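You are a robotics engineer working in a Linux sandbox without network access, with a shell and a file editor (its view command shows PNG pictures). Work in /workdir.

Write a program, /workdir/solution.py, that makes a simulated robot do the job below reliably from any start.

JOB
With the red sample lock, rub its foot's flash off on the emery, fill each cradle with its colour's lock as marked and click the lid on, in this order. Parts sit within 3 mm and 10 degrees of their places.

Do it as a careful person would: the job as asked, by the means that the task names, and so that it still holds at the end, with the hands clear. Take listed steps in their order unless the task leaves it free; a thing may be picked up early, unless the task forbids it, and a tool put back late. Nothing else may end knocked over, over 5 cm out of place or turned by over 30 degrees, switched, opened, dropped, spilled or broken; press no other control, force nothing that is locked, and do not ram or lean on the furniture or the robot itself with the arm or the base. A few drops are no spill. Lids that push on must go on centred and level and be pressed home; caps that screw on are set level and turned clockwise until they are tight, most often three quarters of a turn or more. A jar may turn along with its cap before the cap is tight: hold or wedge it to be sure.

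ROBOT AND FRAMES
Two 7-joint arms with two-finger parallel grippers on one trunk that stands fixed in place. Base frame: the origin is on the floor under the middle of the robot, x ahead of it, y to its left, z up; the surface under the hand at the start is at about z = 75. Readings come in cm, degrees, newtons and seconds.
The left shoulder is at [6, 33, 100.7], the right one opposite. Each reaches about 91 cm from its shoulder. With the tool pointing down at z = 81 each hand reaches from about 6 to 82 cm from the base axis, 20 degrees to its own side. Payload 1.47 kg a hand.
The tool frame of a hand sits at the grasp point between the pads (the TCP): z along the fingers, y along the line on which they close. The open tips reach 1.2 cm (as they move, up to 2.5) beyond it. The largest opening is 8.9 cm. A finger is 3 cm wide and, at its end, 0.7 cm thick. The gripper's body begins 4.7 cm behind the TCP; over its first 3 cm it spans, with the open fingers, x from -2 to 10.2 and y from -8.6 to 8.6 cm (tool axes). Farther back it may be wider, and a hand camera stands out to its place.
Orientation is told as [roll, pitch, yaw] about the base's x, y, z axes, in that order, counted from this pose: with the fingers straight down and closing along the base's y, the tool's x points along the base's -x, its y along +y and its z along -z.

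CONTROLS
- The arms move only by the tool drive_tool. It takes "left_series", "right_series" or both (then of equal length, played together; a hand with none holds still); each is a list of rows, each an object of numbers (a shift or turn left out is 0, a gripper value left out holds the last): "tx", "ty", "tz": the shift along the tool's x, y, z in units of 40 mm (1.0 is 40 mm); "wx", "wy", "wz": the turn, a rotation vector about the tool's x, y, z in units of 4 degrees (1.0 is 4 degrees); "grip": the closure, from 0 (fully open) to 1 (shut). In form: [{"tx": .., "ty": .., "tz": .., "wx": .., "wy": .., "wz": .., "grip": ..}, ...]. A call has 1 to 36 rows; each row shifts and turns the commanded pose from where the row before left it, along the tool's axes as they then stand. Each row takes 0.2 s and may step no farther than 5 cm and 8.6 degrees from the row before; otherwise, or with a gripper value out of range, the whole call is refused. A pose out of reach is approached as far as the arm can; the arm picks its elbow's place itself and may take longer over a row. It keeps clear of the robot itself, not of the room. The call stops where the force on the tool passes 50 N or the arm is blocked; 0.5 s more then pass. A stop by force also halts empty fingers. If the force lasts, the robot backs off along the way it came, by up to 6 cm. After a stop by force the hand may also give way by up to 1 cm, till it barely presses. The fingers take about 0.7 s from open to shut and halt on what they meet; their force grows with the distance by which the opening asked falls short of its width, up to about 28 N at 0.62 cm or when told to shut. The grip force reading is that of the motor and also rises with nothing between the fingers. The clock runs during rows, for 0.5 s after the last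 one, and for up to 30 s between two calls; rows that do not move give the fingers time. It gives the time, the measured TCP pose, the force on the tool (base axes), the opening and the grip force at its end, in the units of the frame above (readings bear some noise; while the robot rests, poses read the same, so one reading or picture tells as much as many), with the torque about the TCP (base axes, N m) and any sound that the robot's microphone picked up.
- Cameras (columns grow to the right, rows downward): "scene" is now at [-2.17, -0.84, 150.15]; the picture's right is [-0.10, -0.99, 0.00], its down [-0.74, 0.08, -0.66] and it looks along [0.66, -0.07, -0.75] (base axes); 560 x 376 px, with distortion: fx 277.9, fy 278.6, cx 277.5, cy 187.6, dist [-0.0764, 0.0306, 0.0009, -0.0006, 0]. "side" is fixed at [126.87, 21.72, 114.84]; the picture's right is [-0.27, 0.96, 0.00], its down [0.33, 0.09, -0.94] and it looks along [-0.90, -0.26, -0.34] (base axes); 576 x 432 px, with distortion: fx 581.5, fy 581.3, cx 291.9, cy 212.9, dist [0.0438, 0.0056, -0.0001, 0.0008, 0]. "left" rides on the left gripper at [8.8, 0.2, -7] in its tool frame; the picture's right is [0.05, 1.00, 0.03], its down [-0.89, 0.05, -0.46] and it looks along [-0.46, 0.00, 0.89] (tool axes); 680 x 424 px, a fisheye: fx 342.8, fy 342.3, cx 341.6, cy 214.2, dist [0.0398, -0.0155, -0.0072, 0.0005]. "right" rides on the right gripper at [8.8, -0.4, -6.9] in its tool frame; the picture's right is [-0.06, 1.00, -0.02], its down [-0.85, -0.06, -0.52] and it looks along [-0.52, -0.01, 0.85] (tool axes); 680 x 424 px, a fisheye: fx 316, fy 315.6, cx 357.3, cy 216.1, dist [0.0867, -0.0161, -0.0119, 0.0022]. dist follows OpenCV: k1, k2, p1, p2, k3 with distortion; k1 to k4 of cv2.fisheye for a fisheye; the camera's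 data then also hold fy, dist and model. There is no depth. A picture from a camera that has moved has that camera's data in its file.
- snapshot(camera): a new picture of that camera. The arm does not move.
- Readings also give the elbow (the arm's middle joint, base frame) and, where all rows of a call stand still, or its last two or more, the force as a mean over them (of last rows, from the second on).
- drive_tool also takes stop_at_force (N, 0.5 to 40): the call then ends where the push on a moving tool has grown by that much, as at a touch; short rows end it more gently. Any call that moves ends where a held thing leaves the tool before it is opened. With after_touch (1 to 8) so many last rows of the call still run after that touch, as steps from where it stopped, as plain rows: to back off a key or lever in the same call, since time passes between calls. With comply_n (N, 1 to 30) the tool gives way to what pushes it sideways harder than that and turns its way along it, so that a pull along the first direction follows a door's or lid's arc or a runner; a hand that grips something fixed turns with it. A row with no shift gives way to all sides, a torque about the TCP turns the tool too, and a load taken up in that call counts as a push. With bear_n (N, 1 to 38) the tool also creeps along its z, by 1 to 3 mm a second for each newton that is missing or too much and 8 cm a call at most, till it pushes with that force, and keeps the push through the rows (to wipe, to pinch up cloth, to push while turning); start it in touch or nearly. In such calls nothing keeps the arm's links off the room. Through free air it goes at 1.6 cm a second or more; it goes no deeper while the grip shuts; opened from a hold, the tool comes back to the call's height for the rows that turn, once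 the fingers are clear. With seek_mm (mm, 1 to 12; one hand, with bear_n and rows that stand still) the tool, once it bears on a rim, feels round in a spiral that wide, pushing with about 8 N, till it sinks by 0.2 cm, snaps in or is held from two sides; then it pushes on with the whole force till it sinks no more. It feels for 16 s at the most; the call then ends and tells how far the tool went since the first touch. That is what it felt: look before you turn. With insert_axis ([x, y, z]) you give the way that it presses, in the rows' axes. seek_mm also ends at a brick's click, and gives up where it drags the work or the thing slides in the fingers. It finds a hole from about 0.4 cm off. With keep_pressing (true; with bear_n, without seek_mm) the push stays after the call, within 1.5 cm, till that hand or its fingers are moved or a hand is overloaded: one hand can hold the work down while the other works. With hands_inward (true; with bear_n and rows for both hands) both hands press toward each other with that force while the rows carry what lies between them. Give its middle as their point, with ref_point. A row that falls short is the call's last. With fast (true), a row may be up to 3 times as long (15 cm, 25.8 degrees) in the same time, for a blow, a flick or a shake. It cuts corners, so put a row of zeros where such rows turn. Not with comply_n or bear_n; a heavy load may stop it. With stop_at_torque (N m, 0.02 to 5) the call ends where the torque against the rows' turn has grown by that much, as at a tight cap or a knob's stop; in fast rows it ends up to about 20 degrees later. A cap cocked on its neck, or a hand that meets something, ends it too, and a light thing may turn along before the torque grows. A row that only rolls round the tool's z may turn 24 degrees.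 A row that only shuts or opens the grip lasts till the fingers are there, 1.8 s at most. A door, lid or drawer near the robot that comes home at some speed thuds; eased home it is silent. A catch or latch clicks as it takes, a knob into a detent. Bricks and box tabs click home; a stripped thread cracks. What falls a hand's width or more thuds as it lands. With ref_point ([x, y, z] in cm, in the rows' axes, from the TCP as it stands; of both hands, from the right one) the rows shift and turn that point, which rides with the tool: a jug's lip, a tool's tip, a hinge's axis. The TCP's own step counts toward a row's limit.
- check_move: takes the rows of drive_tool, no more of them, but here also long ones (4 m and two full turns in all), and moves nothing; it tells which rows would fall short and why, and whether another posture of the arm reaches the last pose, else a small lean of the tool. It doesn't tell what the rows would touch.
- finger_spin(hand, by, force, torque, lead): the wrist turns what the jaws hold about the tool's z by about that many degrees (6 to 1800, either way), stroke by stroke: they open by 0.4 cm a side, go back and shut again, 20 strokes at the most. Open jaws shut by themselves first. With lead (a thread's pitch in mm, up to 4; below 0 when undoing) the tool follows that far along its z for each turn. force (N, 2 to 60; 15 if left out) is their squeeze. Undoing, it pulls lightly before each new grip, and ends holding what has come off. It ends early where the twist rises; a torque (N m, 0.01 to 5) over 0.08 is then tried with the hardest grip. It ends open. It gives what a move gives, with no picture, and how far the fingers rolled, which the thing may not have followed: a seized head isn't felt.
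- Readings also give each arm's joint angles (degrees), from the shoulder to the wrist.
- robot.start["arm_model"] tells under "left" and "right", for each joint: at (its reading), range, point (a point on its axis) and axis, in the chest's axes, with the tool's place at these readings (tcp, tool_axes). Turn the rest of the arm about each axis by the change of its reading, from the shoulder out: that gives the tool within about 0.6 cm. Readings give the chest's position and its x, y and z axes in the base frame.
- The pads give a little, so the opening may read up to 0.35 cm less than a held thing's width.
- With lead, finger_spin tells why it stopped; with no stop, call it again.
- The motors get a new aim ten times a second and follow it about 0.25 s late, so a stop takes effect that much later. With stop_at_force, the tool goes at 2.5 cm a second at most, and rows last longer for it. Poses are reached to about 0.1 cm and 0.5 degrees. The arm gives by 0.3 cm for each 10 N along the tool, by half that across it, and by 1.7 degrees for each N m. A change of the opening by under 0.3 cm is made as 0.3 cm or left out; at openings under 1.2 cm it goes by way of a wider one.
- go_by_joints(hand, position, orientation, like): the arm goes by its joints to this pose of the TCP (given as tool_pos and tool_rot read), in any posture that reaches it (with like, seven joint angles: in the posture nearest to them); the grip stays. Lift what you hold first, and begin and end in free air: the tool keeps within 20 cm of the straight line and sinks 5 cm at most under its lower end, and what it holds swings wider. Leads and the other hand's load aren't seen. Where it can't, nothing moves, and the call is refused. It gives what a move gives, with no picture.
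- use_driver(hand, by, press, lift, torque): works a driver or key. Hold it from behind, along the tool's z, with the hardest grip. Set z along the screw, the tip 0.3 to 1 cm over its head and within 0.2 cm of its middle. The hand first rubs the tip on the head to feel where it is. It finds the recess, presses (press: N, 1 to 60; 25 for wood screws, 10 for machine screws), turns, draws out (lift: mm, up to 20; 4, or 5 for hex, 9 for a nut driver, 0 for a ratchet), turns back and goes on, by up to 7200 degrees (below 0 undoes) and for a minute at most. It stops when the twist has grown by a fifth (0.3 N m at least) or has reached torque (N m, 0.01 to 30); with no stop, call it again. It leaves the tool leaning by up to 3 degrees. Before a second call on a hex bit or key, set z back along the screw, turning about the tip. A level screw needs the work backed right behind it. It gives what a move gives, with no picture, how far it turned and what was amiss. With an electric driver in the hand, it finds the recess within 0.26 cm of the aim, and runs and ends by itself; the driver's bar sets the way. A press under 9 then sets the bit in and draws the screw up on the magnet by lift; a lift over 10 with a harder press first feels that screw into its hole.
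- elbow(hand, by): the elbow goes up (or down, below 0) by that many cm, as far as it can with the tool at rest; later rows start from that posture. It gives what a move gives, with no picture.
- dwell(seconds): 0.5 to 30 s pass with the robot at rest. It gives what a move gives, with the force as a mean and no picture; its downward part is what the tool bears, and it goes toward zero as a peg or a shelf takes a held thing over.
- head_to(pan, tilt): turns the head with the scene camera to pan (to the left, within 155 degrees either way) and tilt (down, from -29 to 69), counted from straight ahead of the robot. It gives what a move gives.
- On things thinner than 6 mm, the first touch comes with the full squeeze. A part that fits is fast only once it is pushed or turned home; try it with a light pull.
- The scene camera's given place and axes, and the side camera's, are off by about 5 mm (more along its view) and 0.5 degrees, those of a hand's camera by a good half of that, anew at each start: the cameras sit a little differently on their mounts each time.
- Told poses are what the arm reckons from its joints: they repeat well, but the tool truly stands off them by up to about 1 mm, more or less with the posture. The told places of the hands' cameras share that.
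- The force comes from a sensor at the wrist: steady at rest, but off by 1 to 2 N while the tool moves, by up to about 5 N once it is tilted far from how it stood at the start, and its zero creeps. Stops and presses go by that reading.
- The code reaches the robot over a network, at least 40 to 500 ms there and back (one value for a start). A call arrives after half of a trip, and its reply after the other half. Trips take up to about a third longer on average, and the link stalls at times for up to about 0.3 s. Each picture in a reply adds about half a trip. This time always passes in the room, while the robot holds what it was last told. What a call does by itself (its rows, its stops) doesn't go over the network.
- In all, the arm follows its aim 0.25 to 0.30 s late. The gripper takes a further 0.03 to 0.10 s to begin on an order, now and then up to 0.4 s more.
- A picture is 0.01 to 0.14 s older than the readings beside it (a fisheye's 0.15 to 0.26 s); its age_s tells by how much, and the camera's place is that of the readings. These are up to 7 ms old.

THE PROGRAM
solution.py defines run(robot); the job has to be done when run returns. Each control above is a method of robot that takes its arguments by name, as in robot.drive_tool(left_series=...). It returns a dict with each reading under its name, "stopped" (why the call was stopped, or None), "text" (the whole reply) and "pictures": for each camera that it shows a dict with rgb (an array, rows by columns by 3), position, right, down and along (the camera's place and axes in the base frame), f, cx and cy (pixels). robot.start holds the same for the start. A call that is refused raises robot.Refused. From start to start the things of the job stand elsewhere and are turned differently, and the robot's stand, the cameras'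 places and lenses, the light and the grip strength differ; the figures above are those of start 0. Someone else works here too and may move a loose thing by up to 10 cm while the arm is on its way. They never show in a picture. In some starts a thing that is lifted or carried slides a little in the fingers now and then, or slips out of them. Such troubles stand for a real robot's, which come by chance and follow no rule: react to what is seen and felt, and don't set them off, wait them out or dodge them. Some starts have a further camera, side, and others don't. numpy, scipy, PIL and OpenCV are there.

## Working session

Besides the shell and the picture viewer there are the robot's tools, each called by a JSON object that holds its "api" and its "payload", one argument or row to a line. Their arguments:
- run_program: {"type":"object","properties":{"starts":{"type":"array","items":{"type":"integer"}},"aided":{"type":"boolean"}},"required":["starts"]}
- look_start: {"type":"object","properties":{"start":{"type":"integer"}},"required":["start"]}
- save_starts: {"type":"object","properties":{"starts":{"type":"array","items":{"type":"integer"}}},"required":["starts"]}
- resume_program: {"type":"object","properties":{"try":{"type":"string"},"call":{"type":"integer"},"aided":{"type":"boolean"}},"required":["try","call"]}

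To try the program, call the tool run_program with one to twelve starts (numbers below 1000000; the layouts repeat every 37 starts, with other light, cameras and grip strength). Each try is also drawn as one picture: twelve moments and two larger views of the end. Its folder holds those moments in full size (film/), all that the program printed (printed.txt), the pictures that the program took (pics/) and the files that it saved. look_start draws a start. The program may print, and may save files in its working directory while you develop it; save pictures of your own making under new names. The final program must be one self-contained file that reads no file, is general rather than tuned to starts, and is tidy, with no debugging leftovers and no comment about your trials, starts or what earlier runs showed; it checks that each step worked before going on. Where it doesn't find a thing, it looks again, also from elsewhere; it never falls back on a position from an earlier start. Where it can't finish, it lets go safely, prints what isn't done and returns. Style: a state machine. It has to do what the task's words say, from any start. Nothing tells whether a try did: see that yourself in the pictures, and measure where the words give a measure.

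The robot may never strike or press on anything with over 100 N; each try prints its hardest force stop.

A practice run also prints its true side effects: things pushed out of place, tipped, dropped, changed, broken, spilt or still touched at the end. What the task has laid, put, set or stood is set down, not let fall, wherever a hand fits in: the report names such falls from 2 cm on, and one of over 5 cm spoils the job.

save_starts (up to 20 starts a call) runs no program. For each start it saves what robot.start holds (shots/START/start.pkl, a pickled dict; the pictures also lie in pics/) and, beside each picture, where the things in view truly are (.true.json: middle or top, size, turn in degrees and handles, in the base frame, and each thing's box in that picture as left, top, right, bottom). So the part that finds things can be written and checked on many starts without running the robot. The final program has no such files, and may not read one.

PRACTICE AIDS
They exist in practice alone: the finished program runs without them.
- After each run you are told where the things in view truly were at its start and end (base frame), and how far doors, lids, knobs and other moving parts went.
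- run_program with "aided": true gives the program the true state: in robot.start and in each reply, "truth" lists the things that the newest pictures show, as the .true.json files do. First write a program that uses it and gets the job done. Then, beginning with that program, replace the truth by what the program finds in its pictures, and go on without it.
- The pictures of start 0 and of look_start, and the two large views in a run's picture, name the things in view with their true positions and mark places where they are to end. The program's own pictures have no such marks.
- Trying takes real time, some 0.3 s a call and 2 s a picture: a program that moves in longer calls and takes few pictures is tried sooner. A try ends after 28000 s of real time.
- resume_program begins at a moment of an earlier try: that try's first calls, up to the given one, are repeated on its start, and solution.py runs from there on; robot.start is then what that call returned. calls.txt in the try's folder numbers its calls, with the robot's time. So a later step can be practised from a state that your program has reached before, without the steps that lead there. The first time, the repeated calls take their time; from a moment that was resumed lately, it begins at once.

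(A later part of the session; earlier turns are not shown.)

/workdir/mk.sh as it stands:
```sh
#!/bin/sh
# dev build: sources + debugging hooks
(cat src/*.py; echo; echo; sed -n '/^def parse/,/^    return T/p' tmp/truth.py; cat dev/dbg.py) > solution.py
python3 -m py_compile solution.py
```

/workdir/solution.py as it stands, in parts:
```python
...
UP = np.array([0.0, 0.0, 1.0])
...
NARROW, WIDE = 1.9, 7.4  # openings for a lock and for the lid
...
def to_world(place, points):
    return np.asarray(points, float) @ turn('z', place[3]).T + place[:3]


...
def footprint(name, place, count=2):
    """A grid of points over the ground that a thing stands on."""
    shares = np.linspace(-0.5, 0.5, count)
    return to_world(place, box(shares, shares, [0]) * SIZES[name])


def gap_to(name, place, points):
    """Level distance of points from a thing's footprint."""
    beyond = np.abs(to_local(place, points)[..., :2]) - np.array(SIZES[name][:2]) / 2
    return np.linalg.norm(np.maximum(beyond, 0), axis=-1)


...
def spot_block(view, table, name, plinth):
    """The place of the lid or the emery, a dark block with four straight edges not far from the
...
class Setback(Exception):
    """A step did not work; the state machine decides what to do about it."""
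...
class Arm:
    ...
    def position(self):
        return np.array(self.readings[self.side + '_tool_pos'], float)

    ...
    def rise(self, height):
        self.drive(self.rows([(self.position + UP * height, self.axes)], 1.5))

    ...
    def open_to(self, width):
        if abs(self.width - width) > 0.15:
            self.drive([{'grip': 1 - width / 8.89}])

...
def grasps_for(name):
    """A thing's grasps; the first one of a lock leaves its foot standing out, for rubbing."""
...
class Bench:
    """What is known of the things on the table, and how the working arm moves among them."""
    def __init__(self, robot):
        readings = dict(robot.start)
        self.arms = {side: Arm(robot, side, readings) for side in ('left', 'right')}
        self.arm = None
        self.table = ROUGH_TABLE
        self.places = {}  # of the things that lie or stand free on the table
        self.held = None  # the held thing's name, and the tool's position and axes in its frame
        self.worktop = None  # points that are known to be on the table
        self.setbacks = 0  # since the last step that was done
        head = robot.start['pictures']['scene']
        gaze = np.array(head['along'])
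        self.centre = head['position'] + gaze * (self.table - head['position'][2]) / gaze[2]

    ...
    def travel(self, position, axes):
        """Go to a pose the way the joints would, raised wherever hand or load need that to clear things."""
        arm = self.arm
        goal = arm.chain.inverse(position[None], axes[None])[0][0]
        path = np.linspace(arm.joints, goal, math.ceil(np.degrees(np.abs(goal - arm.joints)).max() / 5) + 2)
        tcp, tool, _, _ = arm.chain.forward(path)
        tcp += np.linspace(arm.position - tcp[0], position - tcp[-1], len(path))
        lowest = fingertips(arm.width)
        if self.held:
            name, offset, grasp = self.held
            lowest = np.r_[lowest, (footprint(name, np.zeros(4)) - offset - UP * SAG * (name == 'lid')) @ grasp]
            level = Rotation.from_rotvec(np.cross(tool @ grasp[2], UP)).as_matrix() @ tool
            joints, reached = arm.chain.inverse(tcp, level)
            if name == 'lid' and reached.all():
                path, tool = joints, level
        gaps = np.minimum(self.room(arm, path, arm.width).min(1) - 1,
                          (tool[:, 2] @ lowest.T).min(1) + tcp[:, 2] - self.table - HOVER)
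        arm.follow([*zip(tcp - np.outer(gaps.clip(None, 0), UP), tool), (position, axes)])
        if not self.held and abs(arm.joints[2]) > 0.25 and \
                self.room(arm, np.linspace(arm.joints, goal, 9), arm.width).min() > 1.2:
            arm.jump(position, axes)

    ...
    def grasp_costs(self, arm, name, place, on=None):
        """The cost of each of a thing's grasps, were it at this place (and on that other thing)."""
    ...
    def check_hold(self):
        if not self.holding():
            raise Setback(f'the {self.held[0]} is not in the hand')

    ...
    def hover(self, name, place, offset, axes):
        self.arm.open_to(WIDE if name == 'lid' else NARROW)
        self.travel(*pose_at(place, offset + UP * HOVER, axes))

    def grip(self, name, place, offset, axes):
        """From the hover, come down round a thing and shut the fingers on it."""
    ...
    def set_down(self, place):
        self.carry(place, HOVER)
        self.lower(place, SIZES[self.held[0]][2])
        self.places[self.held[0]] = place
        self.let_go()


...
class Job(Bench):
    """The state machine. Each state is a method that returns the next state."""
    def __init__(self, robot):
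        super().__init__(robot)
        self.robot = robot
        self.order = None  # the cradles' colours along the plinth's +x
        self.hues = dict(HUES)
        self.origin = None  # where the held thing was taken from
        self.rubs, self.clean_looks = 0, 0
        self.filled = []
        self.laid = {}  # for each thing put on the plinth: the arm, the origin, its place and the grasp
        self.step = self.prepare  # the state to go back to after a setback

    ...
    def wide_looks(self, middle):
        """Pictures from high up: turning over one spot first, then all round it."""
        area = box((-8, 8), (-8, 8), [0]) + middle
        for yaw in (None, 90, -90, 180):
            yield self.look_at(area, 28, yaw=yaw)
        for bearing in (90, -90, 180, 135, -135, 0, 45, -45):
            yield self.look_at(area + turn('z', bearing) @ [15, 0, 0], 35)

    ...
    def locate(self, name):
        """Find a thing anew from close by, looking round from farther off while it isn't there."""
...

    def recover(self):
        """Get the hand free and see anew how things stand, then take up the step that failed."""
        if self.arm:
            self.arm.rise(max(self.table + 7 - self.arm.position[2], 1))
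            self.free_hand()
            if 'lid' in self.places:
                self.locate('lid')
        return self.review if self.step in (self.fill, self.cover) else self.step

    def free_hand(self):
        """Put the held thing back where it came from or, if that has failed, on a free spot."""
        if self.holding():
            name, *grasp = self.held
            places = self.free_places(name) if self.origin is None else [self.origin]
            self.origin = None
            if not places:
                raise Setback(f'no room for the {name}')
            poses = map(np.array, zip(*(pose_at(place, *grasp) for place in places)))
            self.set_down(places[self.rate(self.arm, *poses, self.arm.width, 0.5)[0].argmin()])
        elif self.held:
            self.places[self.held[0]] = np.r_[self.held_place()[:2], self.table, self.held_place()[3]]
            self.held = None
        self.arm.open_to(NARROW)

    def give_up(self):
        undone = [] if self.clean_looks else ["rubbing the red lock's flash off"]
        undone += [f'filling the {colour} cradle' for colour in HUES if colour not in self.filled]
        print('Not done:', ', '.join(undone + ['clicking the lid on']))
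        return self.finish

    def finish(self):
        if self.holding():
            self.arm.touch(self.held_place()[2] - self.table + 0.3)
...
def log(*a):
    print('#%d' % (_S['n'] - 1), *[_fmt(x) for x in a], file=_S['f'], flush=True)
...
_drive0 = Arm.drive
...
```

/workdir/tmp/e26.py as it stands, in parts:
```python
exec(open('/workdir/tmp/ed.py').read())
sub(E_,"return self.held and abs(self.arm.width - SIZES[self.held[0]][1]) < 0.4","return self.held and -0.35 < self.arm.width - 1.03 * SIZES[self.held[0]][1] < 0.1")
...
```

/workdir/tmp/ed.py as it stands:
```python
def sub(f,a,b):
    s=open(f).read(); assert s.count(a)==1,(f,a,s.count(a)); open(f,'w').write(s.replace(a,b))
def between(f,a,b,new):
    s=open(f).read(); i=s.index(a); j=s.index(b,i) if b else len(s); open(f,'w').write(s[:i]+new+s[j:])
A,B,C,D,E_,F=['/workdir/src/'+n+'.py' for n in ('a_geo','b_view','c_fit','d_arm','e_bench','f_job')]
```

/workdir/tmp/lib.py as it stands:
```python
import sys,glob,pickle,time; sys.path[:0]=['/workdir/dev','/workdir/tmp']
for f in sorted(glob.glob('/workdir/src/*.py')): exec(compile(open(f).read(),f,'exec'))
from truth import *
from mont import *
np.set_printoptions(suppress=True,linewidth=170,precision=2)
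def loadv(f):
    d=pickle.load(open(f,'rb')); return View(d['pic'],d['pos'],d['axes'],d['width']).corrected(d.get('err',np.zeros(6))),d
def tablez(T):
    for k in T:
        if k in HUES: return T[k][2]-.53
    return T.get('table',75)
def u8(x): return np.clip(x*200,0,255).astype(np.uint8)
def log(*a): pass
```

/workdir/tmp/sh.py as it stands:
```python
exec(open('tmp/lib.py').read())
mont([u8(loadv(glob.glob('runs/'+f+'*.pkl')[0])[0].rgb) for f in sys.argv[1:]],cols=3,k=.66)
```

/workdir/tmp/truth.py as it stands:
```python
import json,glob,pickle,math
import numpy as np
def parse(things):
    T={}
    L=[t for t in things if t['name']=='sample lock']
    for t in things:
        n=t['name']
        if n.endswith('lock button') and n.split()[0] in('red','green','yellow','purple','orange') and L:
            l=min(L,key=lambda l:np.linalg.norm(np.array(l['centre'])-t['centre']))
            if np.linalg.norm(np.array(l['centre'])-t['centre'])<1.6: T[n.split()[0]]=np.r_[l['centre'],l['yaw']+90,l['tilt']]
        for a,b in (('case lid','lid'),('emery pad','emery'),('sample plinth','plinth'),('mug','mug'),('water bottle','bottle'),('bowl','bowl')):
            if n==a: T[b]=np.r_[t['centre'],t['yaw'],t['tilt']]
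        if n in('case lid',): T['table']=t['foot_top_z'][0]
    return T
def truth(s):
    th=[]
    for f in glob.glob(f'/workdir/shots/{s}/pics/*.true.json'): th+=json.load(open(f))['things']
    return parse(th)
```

{"api": "run_program", "payload": {
  "starts": [39,41,42,15],
  "aided": true
}}

```text
start 39: the program ran to its end; ended at 498 s after 432 calls; force stops 0; side effects: case lid is still touched; picture: runs/031_start39/film.png
truly, at the start (base frame, cm): sample lock middle [67.7, 13.3, 76.4], turned -82.0 degrees; sample lock middle [65.3, 1.2, 76.4], turned -104.0 degrees; sample lock middle [55.1, -4.9, 76.4], turned 147.0 degrees; sample lock middle [73.7, 9.4, 76.4], turned -127.0 degrees; sample lock middle [69.1, 8.6, 76.4], turned -53.0 degrees; case lid middle [59.0, -22.1, 77.2], turned 104.0 degrees; yellow lock button middle [54.5, -5.9, 76.4], slid to -0.0 (shut 0.0, open 0.4); mug middle [48.5, -40.0, 80.6], turned 175.0 degrees; green lock button middle [66.4, 0.9, 76.4], slid to -0.0 (shut 0.0, open 0.4); lid middle [58.9, -50.8, 96.9], turned 50.0 degrees; sample plinth middle [73.5, -3.5, 76.8], turned -162.0 degrees; red lock button middle [68.8, 13.5, 76.4], slid to -0.0 (shut 0.0, open 0.4); bowl middle [68.1, -38.0, 78.1], turned 46.0 degrees; water bottle middle [58.9, -50.8, 86.5], turned 50.0 degrees; cord lock button middle [77.9, -18.0, 76.4], slid to -0.0 (shut 0.0, open 0.4); orange lock button middle [70.0, 9.3, 76.4], slid to -0.0 (shut 0.0, open 0.4)
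truly, at the end (base frame, cm): sample lock middle [67.7, 13.3, 76.4], turned -82.0 degrees; sample lock middle [65.3, 1.2, 76.4], turned -104.0 degrees; sample lock middle [55.1, -4.9, 76.4], turned 147.0 degrees; sample lock middle [73.7, 9.4, 76.4], turned -127.0 degrees; sample lock middle [69.1, 8.6, 76.4], turned -53.0 degrees; case lid middle [73.9, -3.6, 77.7], turned 18.0 degrees; sample plinth middle [73.9, -3.6, 76.8], turned -162.0 degrees; green lock button middle [66.4, 0.9, 76.4], slid to -0.0 (shut 0.0, open 0.4); purple lock button middle [74.6, 8.7, 76.4], slid to -0.0 (shut 0.0, open 0.4); springless cord lock middle [86.4, -6.7, 76.4], turned 19.0 degrees; orange lock button middle [70.0, 9.3, 76.4], slid to -0.0 (shut 0.0, open 0.4); cord lock button middle [85.1, -10.5, 76.4], slid to -0.0 (shut 0.0, open 0.4); blocked cord lock middle [85.0, -11.6, 76.4], turned 177.0 degrees; cord lock button middle [87.5, -6.3, 76.4], slid to -0.0 (shut 0.0, open 0.4); cord lock button middle [84.1, -13.4, 76.4], slid to -0.0 (shut 0.0, open 0.4); cord lock button middle [77.9, -18.0, 76.4], slid to -0.0 (shut 0.0, open 0.4)
truly, parts that move: yellow lock button slides from 0 (shut) to 4 (open) mm: -0 at the start, -0 to -0 on the way, -0 at the end; green lock button slides from 0 (shut) to 4 (open) mm: -0 at the start, -0 to -0 on the way, -0 at the end; red lock button slides from 0 (shut) to 4 (open) mm: -0 at the start, -0 to -0 on the way, -0 at the end; cord lock button slides from 0 (shut) to 4 (open) mm: -0 at the start, -0 to -0 on the way, -0 at the end; orange lock button slides from 0 (shut) to 4 (open) mm: -0 at the start, -0 to -0 on the way, -0 at the end; purple lock button slides from 0 (shut) to 4 (open) mm: -0 at the start, -0 to -0 on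 the way, -0 at the end
cover: the left hand fell short: stopped in row 16 (left hand): the held thing left the tool; the commanded pose is now the measured one
cover: the lid is no longer where it was
cover: the right hand fell short: stopped in row 7 (right hand): the held thing left the tool; the commanded pose is now the measured one

start 41: the program ran to its end; ended at 444 s after 380 calls; force stops 0; side effects: case lid is still touched; picture: runs/031_start41/film.png
truly, at the start (base frame, cm): sample lock middle [54.3, 45.6, 76.4], turned -55.0 degrees; sample lock middle [43.7, 29.5, 76.4], turned -79.0 degrees; sample lock middle [46.1, 18.5, 76.4], turned -160.0 degrees; sample lock middle [48.8, 47.2, 76.4], turned -139.0 degrees; sample lock middle [44.3, 36.6, 76.4], turned -24.0 degrees; case lid middle [52.7, 9.4, 77.2], turned 102.0 degrees; purple lock button middle [49.5, 46.4, 76.4], slid to -0.0 (shut 0.0, open 0.4); orange lock button middle [44.7, 37.7, 76.4], slid to -0.0 (shut 0.0, open 0.4); emery pad middle [50.7, 55.6, 76.5], turned -127.0 degrees; red lock button middle [55.2, 46.2, 76.4], slid to -0.0 (shut 0.0, open 0.4); green lock button middle [44.8, 29.7, 76.4], slid to -0.0 (shut 0.0, open 0.4); sample plinth middle [55.5, 34.3, 76.8], turned -42.0 degrees; yellow lock button middle [46.4, 17.4, 76.4], slid to -0.0 (shut 0.0, open 0.4); springless cord lock middle [68.6, 40.8, 76.4], turned 63.0 degrees; blocked cord lock middle [71.1, 36.3, 76.4], turned -139.0 degrees; half-headed cord lock middle [75.2, 43.0, 76.4], turned 68.0 degrees
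truly, at the end (base frame, cm): sample lock middle [54.3, 45.6, 76.4], turned -55.0 degrees; sample lock middle [43.7, 29.5, 76.4], turned -79.0 degrees; sample lock middle [46.1, 18.5, 76.4], turned -160.0 degrees; sample lock middle [48.8, 47.2, 76.4], turned -139.0 degrees; sample lock middle [44.3, 36.6, 76.4], turned -24.0 degrees; case lid middle [55.5, 34.0, 78.1], turned -42.0 degrees; sample plinth middle [55.2, 34.4, 76.8], turned -42.0 degrees; orange lock button middle [44.7, 37.7, 76.4], slid to -0.0 (shut 0.0, open 0.4); green lock button middle [44.8, 29.7, 76.4], slid to -0.0 (shut 0.0, open 0.4); red lock button middle [55.2, 46.2, 76.4], slid to -0.0 (shut 0.0, open 0.4); purple lock button middle [49.5, 46.4, 76.4], slid to -0.0 (shut 0.0, open 0.4); springless cord lock middle [68.6, 40.8, 76.4], turned 63.0 degrees; cord lock button middle [70.3, 37.2, 76.4], slid to -0.0 (shut 0.0, open 0.4); cord lock button middle [69.1, 41.8, 76.4], slid to -0.0 (shut 0.0, open 0.4); blocked cord lock middle [71.1, 36.3, 76.4], turned -139.0 degrees; cord lock button middle [70.4, 26.7, 76.4], slid to -0.0 (shut 0.0, open 0.4)
truly, parts that move: purple lock button slides from 0 (shut) to 4 (open) mm: -0 at the start, -0 to -0 on the way, -0 at the end; orange lock button slides from 0 (shut) to 4 (open) mm: -0 at the start, -0 to -0 on the way, -0 at the end; red lock button slides from 0 (shut) to 4 (open) mm: -0 at the start, -0 to -0 on the way, -0 at the end; green lock button slides from 0 (shut) to 4 (open) mm: -0 at the start, -0 to -0 on the way, -0 at the end; yellow lock button slides from 0 (shut) to 4 (open) mm: -0 at the start, -0 to -0 on the way, -0 at the end; cord lock button slides from 0 (shut) to 4 (open) mm: -0 at the start, -0 to -0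 on the way, -0 at the end

start 42: the program ran to its end; ended at 529 s after 376 calls; force stops 0; side effects: case lid is still touched; picture: runs/031_start42/film.png
truly, at the start (base frame, cm): sample lock middle [34.5, 53.5, 75.3], turned -42.0 degrees; sample lock middle [34.5, 38.2, 75.3], turned -73.0 degrees; sample lock middle [42.6, 25.3, 75.3], turned -154.0 degrees; sample lock middle [40.0, 47.0, 75.3], turned -122.0 degrees; sample lock middle [36.6, 48.1, 75.3], turned -26.0 degrees; case lid middle [46.6, 14.9, 76.1], turned -56.0 degrees; lid middle [69.6, -2.2, 95.7], turned 97.0 degrees; purple lock button middle [40.9, 46.4, 75.3], slid to -0.0 (shut 0.0, open 0.4); orange lock button middle [37.1, 49.1, 75.3], slid to -0.0 (shut 0.0, open 0.4); red lock button middle [35.3, 54.4, 75.3], slid to -0.0 (shut 0.0, open 0.4); emery pad middle [46.3, 54.7, 75.4], turned -97.0 degrees; mug middle [58.3, 1.1, 79.2], turned -89.0 degrees; sample plinth middle [46.9, 40.1, 75.7], turned -94.0 degrees; green lock button middle [35.6, 38.5, 75.3], slid to -0.0 (shut 0.0, open 0.4); water bottle middle [69.6, -2.2, 85.4], turned 97.0 degrees; springless cord lock middle [59.8, 47.0, 75.3], turned 64.0 degrees
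truly, at the end (base frame, cm): sample lock middle [34.5, 53.5, 75.3], turned -42.0 degrees; sample lock middle [34.5, 38.2, 75.3], turned -73.0 degrees; sample lock middle [42.6, 25.3, 75.3], turned -154.0 degrees; sample lock middle [40.0, 47.0, 75.3], turned -122.0 degrees; sample lock middle [36.6, 48.1, 75.3], turned -26.0 degrees; case lid middle [46.7, 39.8, 76.6], turned 86.0 degrees; sample plinth middle [46.7, 39.8, 75.7], turned -94.0 degrees; purple lock button middle [40.9, 46.4, 75.3], slid to -0.0 (shut 0.0, open 0.4); green lock button middle [35.6, 38.5, 75.3], slid to -0.0 (shut 0.0, open 0.4); orange lock button middle [37.1, 49.1, 75.3], slid to -0.0 (shut 0.0, open 0.4); emery pad middle [46.3, 54.7, 75.4], turned -97.0 degrees; springless cord lock middle [59.8, 47.0, 75.3], turned 64.0 degrees; cord lock button middle [61.6, 43.5, 75.3], slid to -0.0 (shut 0.0, open 0.4); cord lock button middle [60.3, 48.1, 75.3], slid to -0.0 (shut 0.0, open 0.4); blocked cord lock middle [62.4, 42.6, 75.3], turned -139.0 degrees; yellow lock button middle [43.1, 24.3, 75.3], slid to -0.0 (shut 0.0, open 0.4)
truly, parts that move: purple lock button slides from 0 (shut) to 4 (open) mm: -0 at the start, -0 to -0 on the way, -0 at the end; orange lock button slides from 0 (shut) to 4 (open) mm: -0 at the start, -0 to -0 on the way, -0 at the end; red lock button slides from 0 (shut) to 4 (open) mm: -0 at the start, -0 to -0 on the way, -0 at the end; green lock button slides from 0 (shut) to 4 (open) mm: -0 at the start, -0 to -0 on the way, -0 at the end; yellow lock button slides from 0 (shut) to 4 (open) mm: -0 at the start, -0 to -0 on the way, -0 at the end; cord lock button slides from 0 (shut) to 4 (open) mm: -0 at the start, -0 to -0 on the way, -0 at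 the end

start 15: the program ran to its end; ended at 522 s after 394 calls; force stops 0; side effects: case lid is still touched; picture: runs/031_start15/film.png
truly, at the start (base frame, cm): sample lock middle [33.7, 51.7, 75.4], turned -60.0 degrees; sample lock middle [35.0, 33.8, 75.4], turned -74.0 degrees; sample lock middle [39.6, 24.8, 75.4], turned 165.0 degrees; sample lock middle [41.5, 47.8, 75.4], turned -85.0 degrees; sample lock middle [39.0, 51.5, 75.4], turned -21.0 degrees; case lid middle [43.8, 13.0, 76.2], turned -109.0 degrees; mug middle [60.5, 1.5, 79.7], turned -86.0 degrees; red lock button middle [34.6, 52.2, 75.4], slid to -0.0 (shut 0.0, open 0.4); orange lock button middle [39.4, 52.6, 75.4], slid to -0.0 (shut 0.0, open 0.4); lid middle [74.9, 1.8, 95.9], turned 124.0 degrees; purple lock button middle [42.7, 47.9, 75.4], slid to -0.0 (shut 0.0, open 0.4); yellow lock button middle [39.3, 23.7, 75.4], slid to -0.0 (shut 0.0, open 0.4); emery pad middle [48.4, 57.5, 75.6], turned -94.0 degrees; green lock button middle [36.1, 34.1, 75.4], slid to -0.0 (shut 0.0, open 0.4); water bottle middle [74.9, 1.8, 85.5], turned 124.0 degrees; sample plinth middle [49.7, 38.9, 75.8], turned -97.0 degrees
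truly, at the end (base frame, cm): sample lock middle [33.7, 51.7, 75.4], turned -60.0 degrees; sample lock middle [35.0, 33.8, 75.4], turned -74.0 degrees; sample lock middle [39.6, 24.8, 75.4], turned 165.0 degrees; sample lock middle [41.5, 47.8, 75.4], turned -85.0 degrees; sample lock middle [39.0, 51.5, 75.4], turned -21.0 degrees; case lid middle [49.5, 38.9, 77.0], turned 83.0 degrees; sample plinth middle [49.5, 38.9, 75.8], turned -97.0 degrees; purple lock button middle [42.7, 47.9, 75.4], slid to -0.0 (shut 0.0, open 0.4); green lock button middle [36.1, 34.1, 75.4], slid to -0.0 (shut 0.0, open 0.4); cord lock button middle [62.6, 44.3, 75.4], slid to -0.0 (shut 0.0, open 0.4); blocked cord lock middle [63.4, 43.5, 75.4], turned -134.0 degrees; cord lock button middle [64.2, 41.6, 75.4], slid to -0.0 (shut 0.0, open 0.4); cord lock button middle [63.6, 33.9, 75.4], slid to -0.0 (shut 0.0, open 0.4); blocked cord lock middle [64.7, 38.1, 75.4], turned 154.0 degrees; cord lock middle [64.4, 34.7, 75.4], turned 44.0 degrees; cord lock button middle [65.2, 39.2, 75.4], slid to -0.0 (shut 0.0, open 0.4)
truly, parts that move: red lock button slides from 0 (shut) to 4 (open) mm: -0 at the start, -0 to -0 on the way, -0 at the end; orange lock button slides from 0 (shut) to 4 (open) mm: -0 at the start, -0 to -0 on the way, -0 at the end; purple lock button slides from 0 (shut) to 4 (open) mm: -0 at the start, -0 to -0 on the way, -0 at the end; yellow lock button slides from 0 (shut) to 4 (open) mm: -0 at the start, -0 to -0 on the way, -0 at the end; green lock button slides from 0 (shut) to 4 (open) mm: -0 at the start, -0 to -0 on the way, -0 at the end; cord lock button slides from 0 (shut) to 4 (open) mm: -0 at the start, -0 to -0 on the way, -0 at the end
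```

```bash
cd /workdir && for d in runs/031_*; do echo == $d; grep "first\|truth\|inhand\|SETB\|second lid\|fit plinth\|route" $d/log.txt | cut -c1-150; grep grid $d/log.txt | sort -k3 -n; done
```

```text
== runs/031_start15
#16 fit plinth [49.63 39.01 74.82 -97.06] 0.77
#17 route lid left 40 None
#18 second lid [0.04 -0.02 0.00 -0.02] 0.86
#19 inhand [-0.08 -0.01 0.00] 0.35 0.58
#19 first 0.06 left [0.00 0.00 -1.00]
#19 truth [49.50 38.90 75.80 -97.00 0.00] [49.50 38.90 77.00 83.00 0.00] [49.63 39.01 75.12 -97.06]
#19 grid -0.24 [0.45 0.39 0.31 0.05 0.40]
#19 grid -0.16 [0.49 0.48 0.35 0.03 0.41]
#19 grid -0.08 [0.40 0.38 0.03 0.36 0.50]
#19 grid 0 [0.50 0.38 0.05 0.37 0.50]
#19 grid 0.08 [0.53 0.43 0.40 0.37 0.50]
#19 grid 0.16 [0.50 0.49 0.52 0.45 0.49]
#19 grid 0.24 [0.50 0.47 0.51 0.50 0.52]
== runs/031_start39
#6 fit plinth [73.44 -3.56 76.06 -162.39] 0.76
#7 route lid left 60 None
#8 second lid [-0.12 0.02 0.00 -0.16] 0.71
#8 SETBACK cover the left hand fell short: stopped in row 16 (left hand): the held thing left the tool; the commanded pose is now the measured one
#10 fit plinth [73.49 -3.55 76.12 -162.24] 0.72
#11 route lid right 45 None
#14 second lid [-0.32 -0.61 0.00 8.23] 0.00
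#14 SETBACK cover the lid is no longer where it was
#19 fit plinth [73.40 -3.47 75.98 -162.23] 0.74
#20 route lid right 45 None
#21 second lid [0.11 0.02 0.00 0.07] 0.88
#21 SETBACK cover the right hand fell short: stopped in row 7 (right hand): the held thing left the tool; the commanded pose is now the measured one
#26 fit plinth [73.41 -3.52 75.95 -162.27] 0.73
#27 route lid right 55 None
#28 second lid [0.01 0.02 0.00 0.11] 0.83
#29 inhand [0.02 0.01 0.00] 0.28 0.81
#29 first 0.38 right [0.37 0.00 -0.93]
#29 truth [73.90 -3.60 76.80 -162.00 0.00] [73.90 -3.60 77.70 18.00 0.00] [73.41 -3.52 76.25 17.73]
#29 grid -0.24 [0.70 0.72 0.72 0.71 0.69]
#29 grid -0.16 [0.70 0.69 0.70 0.69 0.71]
#29 grid -0.08 [0.70 0.70 0.69 0.69 0.72]
#29 grid 0 [0.68 0.70 0.70 0.70 0.74]
#29 grid 0.08 [0.71 0.71 0.71 0.67 0.69]
#29 grid 0.16 [0.72 0.69 0.73 0.70 0.72]
#29 grid 0.24 [0.73 0.67 0.69 0.70 0.67]
== runs/031_start41
#13 fit plinth [55.52 34.43 75.91 -42.06] 0.85
#14 route lid left 0 None
#15 second lid [-0.04 -0.09 0.00 -0.18] 0.80
#16 inhand [0.05 -0.00 0.00] -0.09 0.47
#16 first 0.43 left [0.00 0.00 -1.00]
#16 truth [55.20 34.40 76.80 -42.00 0.00] [55.50 34.00 78.10 -42.00 0.00] [55.52 34.43 76.21 -42.06]
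#16 grid -0.24 [0.38 0.47 0.53 0.58 0.57]
#16 grid -0.16 [0.61 0.59 0.59 0.55 0.57]
#16 grid -0.08 [0.57 0.48 0.58 0.56 0.57]
#16 grid 0 [0.39 0.56 0.72 0.57 0.64]
#16 grid 0.08 [0.46 0.42 0.49 0.58 0.57]
#16 grid 0.16 [0.44 0.51 0.59 0.57 0.54]
#16 grid 0.24 [0.50 0.54 0.58 0.55 0.57]
== runs/031_start42
#11 fit plinth [46.91 40.08 74.75 -94.39] 0.76
#12 route lid left 0 None
#13 second lid [0.04 -0.01 0.00 -0.11] 0.87
#14 inhand [-0.03 0.02 -0.40] -0.47 0.39
#14 first 0.30 left [0.00 0.00 -1.00]
#14 truth [46.70 39.80 75.70 -94.00 0.00] [46.70 39.80 76.60 86.00 1.00] [46.91 40.08 75.05 -94.39]
#14 grid -0.24 [0.66 0.67 0.62 0.32 0.29]
#14 grid -0.16 [0.67 0.60 0.49 0.27 0.29]
#14 grid -0.08 [0.74 0.61 0.68 0.62 0.63]
#14 grid 0 [0.75 0.62 0.32 0.31 0.64]
#14 grid 0.08 [0.74 0.74 0.67 0.30 0.28]
#14 grid 0.16 [0.72 0.73 0.65 0.65 0.61]
#14 grid 0.24 [0.71 0.72 0.71 0.67 0.70]
```

```bash
cd /workdir && sed -n '/route lid left/,/first/p' runs/031_start39/log.txt | cut -c1-200; grep -n -B3 -A3 "left the tool" runs/031_start39/calls.txt | cut -c1-200; head -5 runs/031_start39/calls.txt | cut -c1-200; python3 tmp/sh.py 031_start39/0{08,09,11,14,15,22}
```

```text
#7 route lid left 60 None
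#8 second lid [-0.12 0.02 0.00 -0.16] 0.71
#8 CALL None | stopped in row 16 (left hand): the held thing left the tool; the commanded pose is now the measured one [62.37 -17.26 87.61] 0.00
#8 SETBACK cover the left hand fell short: stopped in row 16 (left hand): the held thing left the tool; the commanded pose is now the measured one
#9 MOVED lid [59.00 -22.10 77.20 104.00 0.00] [63.70 -19.50 77.20 43.00 0.00]
#9 block lid [63.68 -19.42 75.93 44.00] 0.94
#9 fit lid [63.79 -19.59 75.93 43.01] 0.89
#10 fit plinth [73.49 -3.55 76.12 -162.24] 0.72
#11 block lid [63.42 -19.63 75.93 44.00] 0.94
#11 fit lid [63.61 -19.65 75.93 43.08] 0.85
#11 route lid right 45 None
#13 calib right [-0.08 0.13 -0.04 0.05 0.08 -0.04] 0.80
#14 MOVED lid [63.70 -19.50 77.20 43.00 0.00] [63.60 -25.70 77.20 39.00 0.00]
#14 second lid [-0.32 -0.61 0.00 8.23] 0.00
#14 SETBACK cover the lid is no longer where it was
#15 block lid [63.41 -25.53 75.93 36.00] 0.42
#16 block lid [63.66 -25.37 75.93 36.00] 0.45
#17 block lid [63.58 -25.68 75.93 36.00] 0.86
#18 block lid [63.52 -25.91 75.93 36.00] 0.91
#18 fit lid [63.55 -25.85 75.93 39.00] 0.82
#19 fit plinth [73.40 -3.47 75.98 -162.23] 0.74
#20 block lid [63.36 -25.70 75.93 36.00] 0.91
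#20 fit lid [63.45 -25.69 75.93 38.99] 0.76
#20 route lid right 45 None
#21 second lid [0.11 0.02 0.00 0.07] 0.88
#21 CALL None | stopped in row 7 (right hand): the held thing left the tool; the commanded pose is now the measured one [69.70 -15.38 83.80] 0.00
#21 SETBACK cover the right hand fell short: stopped in row 7 (right hand): the held thing left the tool; the commanded pose is now the measured one
#22 MOVED lid [63.60 -25.70 77.20 39.00 0.00] [66.90 -21.00 77.20 36.00 0.00]
#22 block lid [67.09 -20.73 75.93 40.00] 0.37
#23 block lid [66.96 -20.63 75.93 32.00] 0.57
#24 block lid [66.85 -21.04 75.93 36.00] 0.94
#25 block lid [66.85 -21.14 75.93 36.00] 0.92
#25 fit lid [66.82 -21.08 75.93 36.06] 0.84
#26 fit plinth [73.41 -3.52 75.95 -162.27] 0.73
#27 block lid [66.90 -20.87 75.93 36.00] 0.91
#27 fit lid [66.87 -21.08 75.93 35.97] 0.82
#27 route lid right 55 None
#28 second lid [0.01 0.02 0.00 0.11] 0.83
#29 inhand [0.02 0.01 0.00] 0.28 0.81
#29 first 0.38 right [0.37 0.00 -0.93]
1 0.8 s drive_tool
2 3.5 s go_by_joints
3 4.5 s drive_tool
4 7.1 s go_by_joints
5 8.5 s drive_tool
```

View /workdir/tmp/m.png

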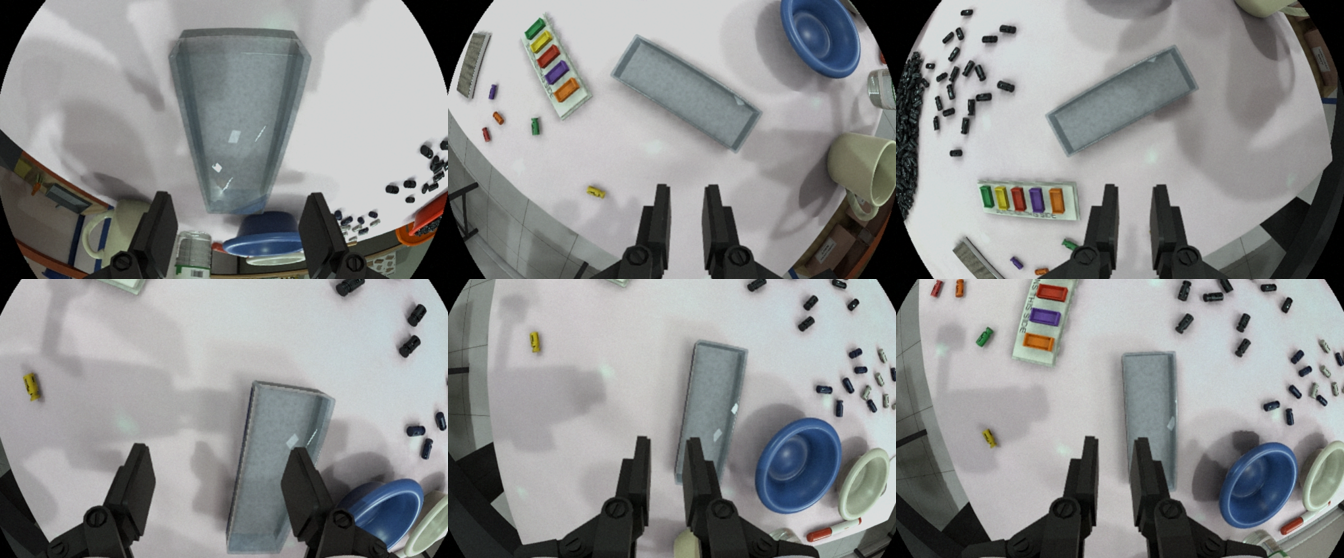

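```bash
cd /workdir && python3 - <<'E'
exec(open('tmp/ed.py').read())
sub(E_,'''        """Go to a pose the way the joints would, raised wherever hand or load need that to clear things."""''',
'''        """Go to a pose the way the joints would, but high enough to clear things and with a load kept low."""''')
sub(E_,"np.outer(gaps.clip(None, 0), UP)","np.outer(gaps.clip(None, 5 if self.held else 0), UP)")
sub(F,'''    def recover(self):
        """Get the hand free and see anew how things stand, then take up the step that failed."""
        if self.arm:
            self.arm.rise(max(self.table + 7 - self.arm.position[2], 1))
            self.free_hand()
            if 'lid' in self.places:
                self.locate('lid')
        return self.review if self.step in (self.fill, self.cover) else self.step
''','''    def recover(self):
        """Get the hand free and see anew how things stand, then take up the step that failed."""
        if self.arm:
            self.arm.rise(max(self.table + 7 - self.arm.position[2], 1))
            self.free_hand()
            if self.lid_fell:
                self.clear_plinth()
            if 'lid' in self.places:
                self.locate('lid')
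        return self.review if self.step in (self.fill, self.cover) else self.step

    def clear_plinth(self):
        """If the lid has fallen on the plinth, lift it off and put it back on the table."""
        plinth = self.places['plinth']
        views = list(itertools.islice(self.wide_looks(plinth[:3]), 4))
        finds = [spot_block(view, self.table + height, 'lid', plinth) for view in views for height in (0, 1.5)]
        place, _ = max(finds, key=lambda find: find[1])
        log('fallen', [(p, s) for p, s in finds])
        if gap_to('plinth', plinth, footprint('lid', place, 9)).min() == 0:
            self.places.pop('lid', None)
            place[2] = self.table + 2.3  # so that the fingertips stay over the locks
            offsets, axes, costs = grasps_for('lid')
            costs = costs + sum(self.grasp_costs(self.arm, 'lid', each, 'plinth') for each in (place, self.lid_fell[0]))
            if costs.min() == np.inf:
                raise Setback('no way to lift the lid off the plinth')
            grasp = offsets[costs.argmin()], axes[costs.argmin()]
            self.hover('lid', place, *grasp)
            self.grip('lid', place, *grasp)
            self.arm.rise(3)
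            self.set_down(self.lid_fell[0])
        self.lid_fell = None
''')
sub(F,'''            self.held = None
        self.arm.open_to(NARROW)
''','''            self.lid_fell = self.held[0] == 'lid' and [self.origin]
            self.held = None
        self.arm.open_to(NARROW)
''')
sub(F,"        self.filled = []\n","        self.filled = []\n        self.lid_fell = False\n")
E
cat > dev/fault3.py <<'E'

# ---- fault injection: the lid slips out over the plinth
Job.rub = lambda self: self.review
_drops = [(11, 2, 25), (6, -1, 12), (2, 0.7, 4), (0, 0, 0)]
_carry0 = Bench.carry
def _carry(self, place, height):
    if self.held[0] == 'lid' and _drops and gap_to('plinth', self.places['plinth'], place[:3]) == 0:
        dx, dy, a = _drops.pop(0); self.setbacks = 0
        p = np.r_[to_world(self.places['plinth'], [dx, dy, 0.3]), place[3] + a]
        _carry0(self, p, height)
        log('FAULT slip', dx); _drive0(self.arm, [{'grip': 1 - 5.9 / 8.89}]); self.arm.rise(1); _drive0(self.arm, [{'grip': 1}]); self.check_hold()
    return _carry0(self, place, height)
Bench.carry = _carry
E
./mk.sh; cat dev/fault3.py >> solution.py
```

```text
(no output)
```

{"api": "run_program", "payload": {
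  "starts": [49,53,57],
  "aided": true
}}

```text
start 49: the program ran to its end; ended at 777 s after 419 calls; force stops 0; side effects: none; picture: runs/032_start49/film.png
truly, at the start (base frame, cm): sample lock middle [60.0, 10.6, 74.9], turned -73.0 degrees; sample lock middle [57.1, 6.3, 74.9], turned -114.0 degrees; sample lock middle [59.0, 2.3, 74.9], turned 138.0 degrees; sample lock middle [64.6, 3.9, 74.9], turned -179.0 degrees; sample lock middle [74.0, 9.9, 74.9], turned -15.0 degrees; case lid middle [48.8, -9.6, 75.7], turned 140.0 degrees; red lock button middle [61.1, 10.9, 74.9], slid to -0.0 (shut 0.0, open 0.4); green lock button middle [58.1, 5.9, 74.9], slid to -0.0 (shut 0.0, open 0.4); yellow lock button middle [58.3, 1.5, 74.9], slid to -0.0 (shut 0.0, open 0.4); mug middle [42.5, -37.7, 79.4], turned 159.0 degrees; purple lock button middle [64.6, 2.8, 74.9], slid to -0.0 (shut 0.0, open 0.4); sample plinth middle [67.9, -2.0, 75.3], turned -128.0 degrees
truly, at the end (base frame, cm): sample lock middle [68.9, -2.7, 76.3], turned 51.0 degrees; sample lock middle [72.2, 1.9, 76.3], turned 52.0 degrees; sample lock middle [71.2, -0.3, 76.7], turned -78.0 degrees; sample lock middle [66.7, -4.7, 76.3], turned -129.0 degrees; sample lock middle [65.5, -7.1, 76.3], turned 55.0 degrees; case lid middle [61.2, -5.2, 76.6], turned -113.0 degrees; lid middle [54.7, -49.3, 95.4], turned 51.0 degrees; mug middle [42.5, -37.7, 79.4], turned 159.0 degrees; water bottle middle [54.7, -49.3, 85.0], turned 51.0 degrees
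truly, parts that move: red lock button slides from 0 (shut) to 4 (open) mm: -0 at the start, -0 to -0 on the way, -0 at the end; green lock button slides from 0 (shut) to 4 (open) mm: -0 at the start, -0 to -0 on the way, -0 at the end; yellow lock button slides from 0 (shut) to 4 (open) mm: -0 at the start, -0 to -0 on the way, -0 at the end; purple lock button slides from 0 (shut) to 4 (open) mm: -0 at the start, -0 to -0 on the way, -0 at the end; cord lock button slides from 0 (shut) to 4 (open) mm: -0 at the start, -0 to -0 on the way, -0 at the end; orange lock button slides from 0 (shut) to 4 (open) mm: -0 at the start, -0 to -0 on the way, -0 at the end
cover: the left hand fell short: None
cover: the lid is not in the hand
recover: the fingers did not shut on the lid
recover: the fingers did not shut on the lid
recover: the fingers did not shut on the lid
recover: the fingers did not shut on the lid
recover: the fingers did not shut on the lid
Not done: rubbing the red lock's flash off, clicking the lid on

start 53: the program ran to its end; ended at 763 s after 404 calls; force stops 0; side effects: none; picture: runs/032_start53/film.png
truly, at the start (base frame, cm): sample lock middle [43.0, 33.7, 76.0], turned -18.0 degrees; sample lock middle [46.8, 39.8, 76.0], turned -103.0 degrees; sample lock middle [48.3, 26.1, 76.0], turned -171.0 degrees; sample lock middle [52.0, 41.1, 76.0], turned -97.0 degrees; sample lock middle [51.2, 35.7, 76.0], turned 15.0 degrees; case lid middle [57.5, 12.9, 76.8], turned 129.0 degrees; green lock button middle [47.9, 39.6, 76.0], slid to -0.0 (shut 0.0, open 0.4); purple lock button middle [53.1, 41.0, 76.0], slid to -0.0 (shut 0.0, open 0.4); red lock button middle [43.3, 34.7, 76.0], slid to -0.0 (shut 0.0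, open 0.4); orange lock button middle [50.9, 36.8, 76.0], slid to -0.0 (shut 0.0, open 0.4); emery pad middle [61.0, 53.6, 76.2], turned -46.0 degrees; sample plinth middle [58.8, 33.8, 76.4], turned -87.0 degrees; yellow lock button middle [48.5, 25.0, 76.0], slid to -0.0 (shut 0.0, open 0.4); mug middle [65.4, -5.9, 80.6], turned -142.0 degrees; lid middle [76.9, -8.0, 96.5], turned 99.0 degrees; springless cord lock middle [70.2, 40.5, 76.0], turned 62.0 degrees
truly, at the end (base frame, cm): sample lock middle [60.1, 34.0, 77.4], turned 97.0 degrees; sample lock middle [59.6, 39.5, 77.4], turned 95.0 degrees; sample lock middle [59.9, 36.8, 77.4], turned 94.0 degrees; sample lock middle [60.3, 31.2, 77.4], turned 94.0 degrees; sample lock middle [60.4, 28.3, 77.4], turned 94.0 degrees; case lid middle [57.8, 27.9, 77.9], turned 106.0 degrees; green lock button middle [58.5, 39.4, 77.4], slid to -0.0 (shut 0.0, open 0.4); yellow lock button middle [58.8, 36.7, 77.4], slid to -0.0 (shut 0.0, open 0.4); red lock button middle [58.9, 33.9, 77.4], slid to -0.0 (shut 0.0, open 0.4); purple lock button middle [59.2, 31.1, 77.4], slid to -0.0 (shut 0.0, open 0.4); sample plinth middle [59.1, 33.9, 76.4], turned -86.0 degrees; emery pad middle [61.0, 53.6, 76.2], turned -46.0 degrees; orange lock button middle [59.3, 28.2, 77.4], slid to -0.0 (shut 0.0, open 0.4)
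truly, parts that move: green lock button slides from 0 (shut) to 4 (open) mm: -0 at the start, -0 to -0 on the way, -0 at the end; purple lock button slides from 0 (shut) to 4 (open) mm: -0 at the start, -0 to -0 on the way, -0 at the end; red lock button slides from 0 (shut) to 4 (open) mm: -0 at the start, -0 to -0 on the way, -0 at the end; orange lock button slides from 0 (shut) to 4 (open) mm: -0 at the start, -0 to -0 on the way, -0 at the end; yellow lock button slides from 0 (shut) to 4 (open) mm: -0 at the start, -0 to -0 on the way, -0 at the end; cord lock button slides from 0 (shut) to 4 (open) mm: -0 at the start, -0 to -0 on the way, -0 at the end
cover: the lid is not in the hand
cover: the lid is not in the hand
recover: the fingers did not shut on the lid
recover: the fingers did not shut on the lid
recover: the fingers did not shut on the lid
recover: the fingers did not shut on the lid
recover: the fingers did not shut on the lid
Not done: rubbing the red lock's flash off, clicking the lid on

start 57: the program ran to its end; ended at 857 s after 480 calls; force stops 0; side effects: none; picture: runs/032_start57/film.png
truly, at the start (base frame, cm): sample lock middle [64.9, 16.4, 76.2], turned -79.0 degrees; sample lock middle [63.2, 3.5, 76.2], turned -102.0 degrees; sample lock middle [50.4, -0.1, 76.2], turned 176.0 degrees; sample lock middle [60.7, 14.1, 76.2], turned -144.0 degrees; sample lock middle [57.2, 4.5, 76.2], turned -35.0 degrees; case lid middle [50.5, -16.4, 77.0], turned -23.0 degrees; red lock button middle [66.0, 16.6, 76.2], slid to -0.0 (shut 0.0, open 0.4); yellow lock button middle [50.3, -1.2, 76.2], slid to -0.0 (shut 0.0, open 0.4); purple lock button middle [61.4, 13.2, 76.2], slid to -0.0 (shut 0.0, open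 0.4); orange lock button middle [57.8, 5.5, 76.2], slid to -0.0 (shut 0.0, open 0.4); mug middle [50.0, -36.9, 80.5], turned -161.0 degrees; green lock button middle [64.3, 3.2, 76.2], slid to -0.0 (shut 0.0, open 0.4); emery pad middle [81.9, 20.6, 76.3], turned -176.0 degrees; bowl middle [68.2, -29.6, 77.8], turned -5.0 degrees; sample plinth middle [70.7, 2.2, 76.6], turned -84.0 degrees; lid middle [62.9, -46.2, 96.6], turned 70.0 degrees
truly, at the end (base frame, cm): sample lock middle [71.7, 2.3, 77.6], turned 97.0 degrees; sample lock middle [71.1, 7.9, 77.6], turned 90.0 degrees; sample lock middle [71.4, 5.1, 77.6], turned 93.0 degrees; sample lock middle [72.0, -0.5, 77.6], turned 96.0 degrees; sample lock middle [72.3, -3.4, 77.6], turned 96.0 degrees; case lid middle [77.6, 1.2, 78.3], turned -89.0 degrees; lid middle [62.9, -46.2, 96.6], turned 70.0 degrees; mug middle [50.0, -36.9, 80.5], turned -161.0 degrees; water bottle middle [62.9, -46.2, 86.3], turned 70.0 degrees
truly, parts that move: red lock button slides from 0 (shut) to 4 (open) mm: -0 at the start, -0 to -0 on the way, -0 at the end; yellow lock button slides from 0 (shut) to 4 (open) mm: -0 at the start, -0 to -0 on the way, -0 at the end; purple lock button slides from 0 (shut) to 4 (open) mm: -0 at the start, -0 to -0 on the way, -0 at the end; orange lock button slides from 0 (shut) to 4 (open) mm: -0 at the start, -0 to -0 on the way, -0 at the end; green lock button slides from 0 (shut) to 4 (open) mm: -0 at the start, -0 to -0 on the way, -0 at the end; cord lock button slides from 0 (shut) to 4 (open) mm: -0 at the start, -0 to -0 on the way, -0 at the end
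cover: the left hand fell short: None
cover: the lid is not in the hand
recover: the fingers did not shut on the lid
cover: the lid is not in the hand
recover: the fingers did not shut on the lid
recover: the fingers did not shut on the lid
recover: no way to lift the lid off the plinth
cover: the lid is not to be seen
cover: the lid is not to be seen
Not done: rubbing the red lock's flash off, clicking the lid on
```

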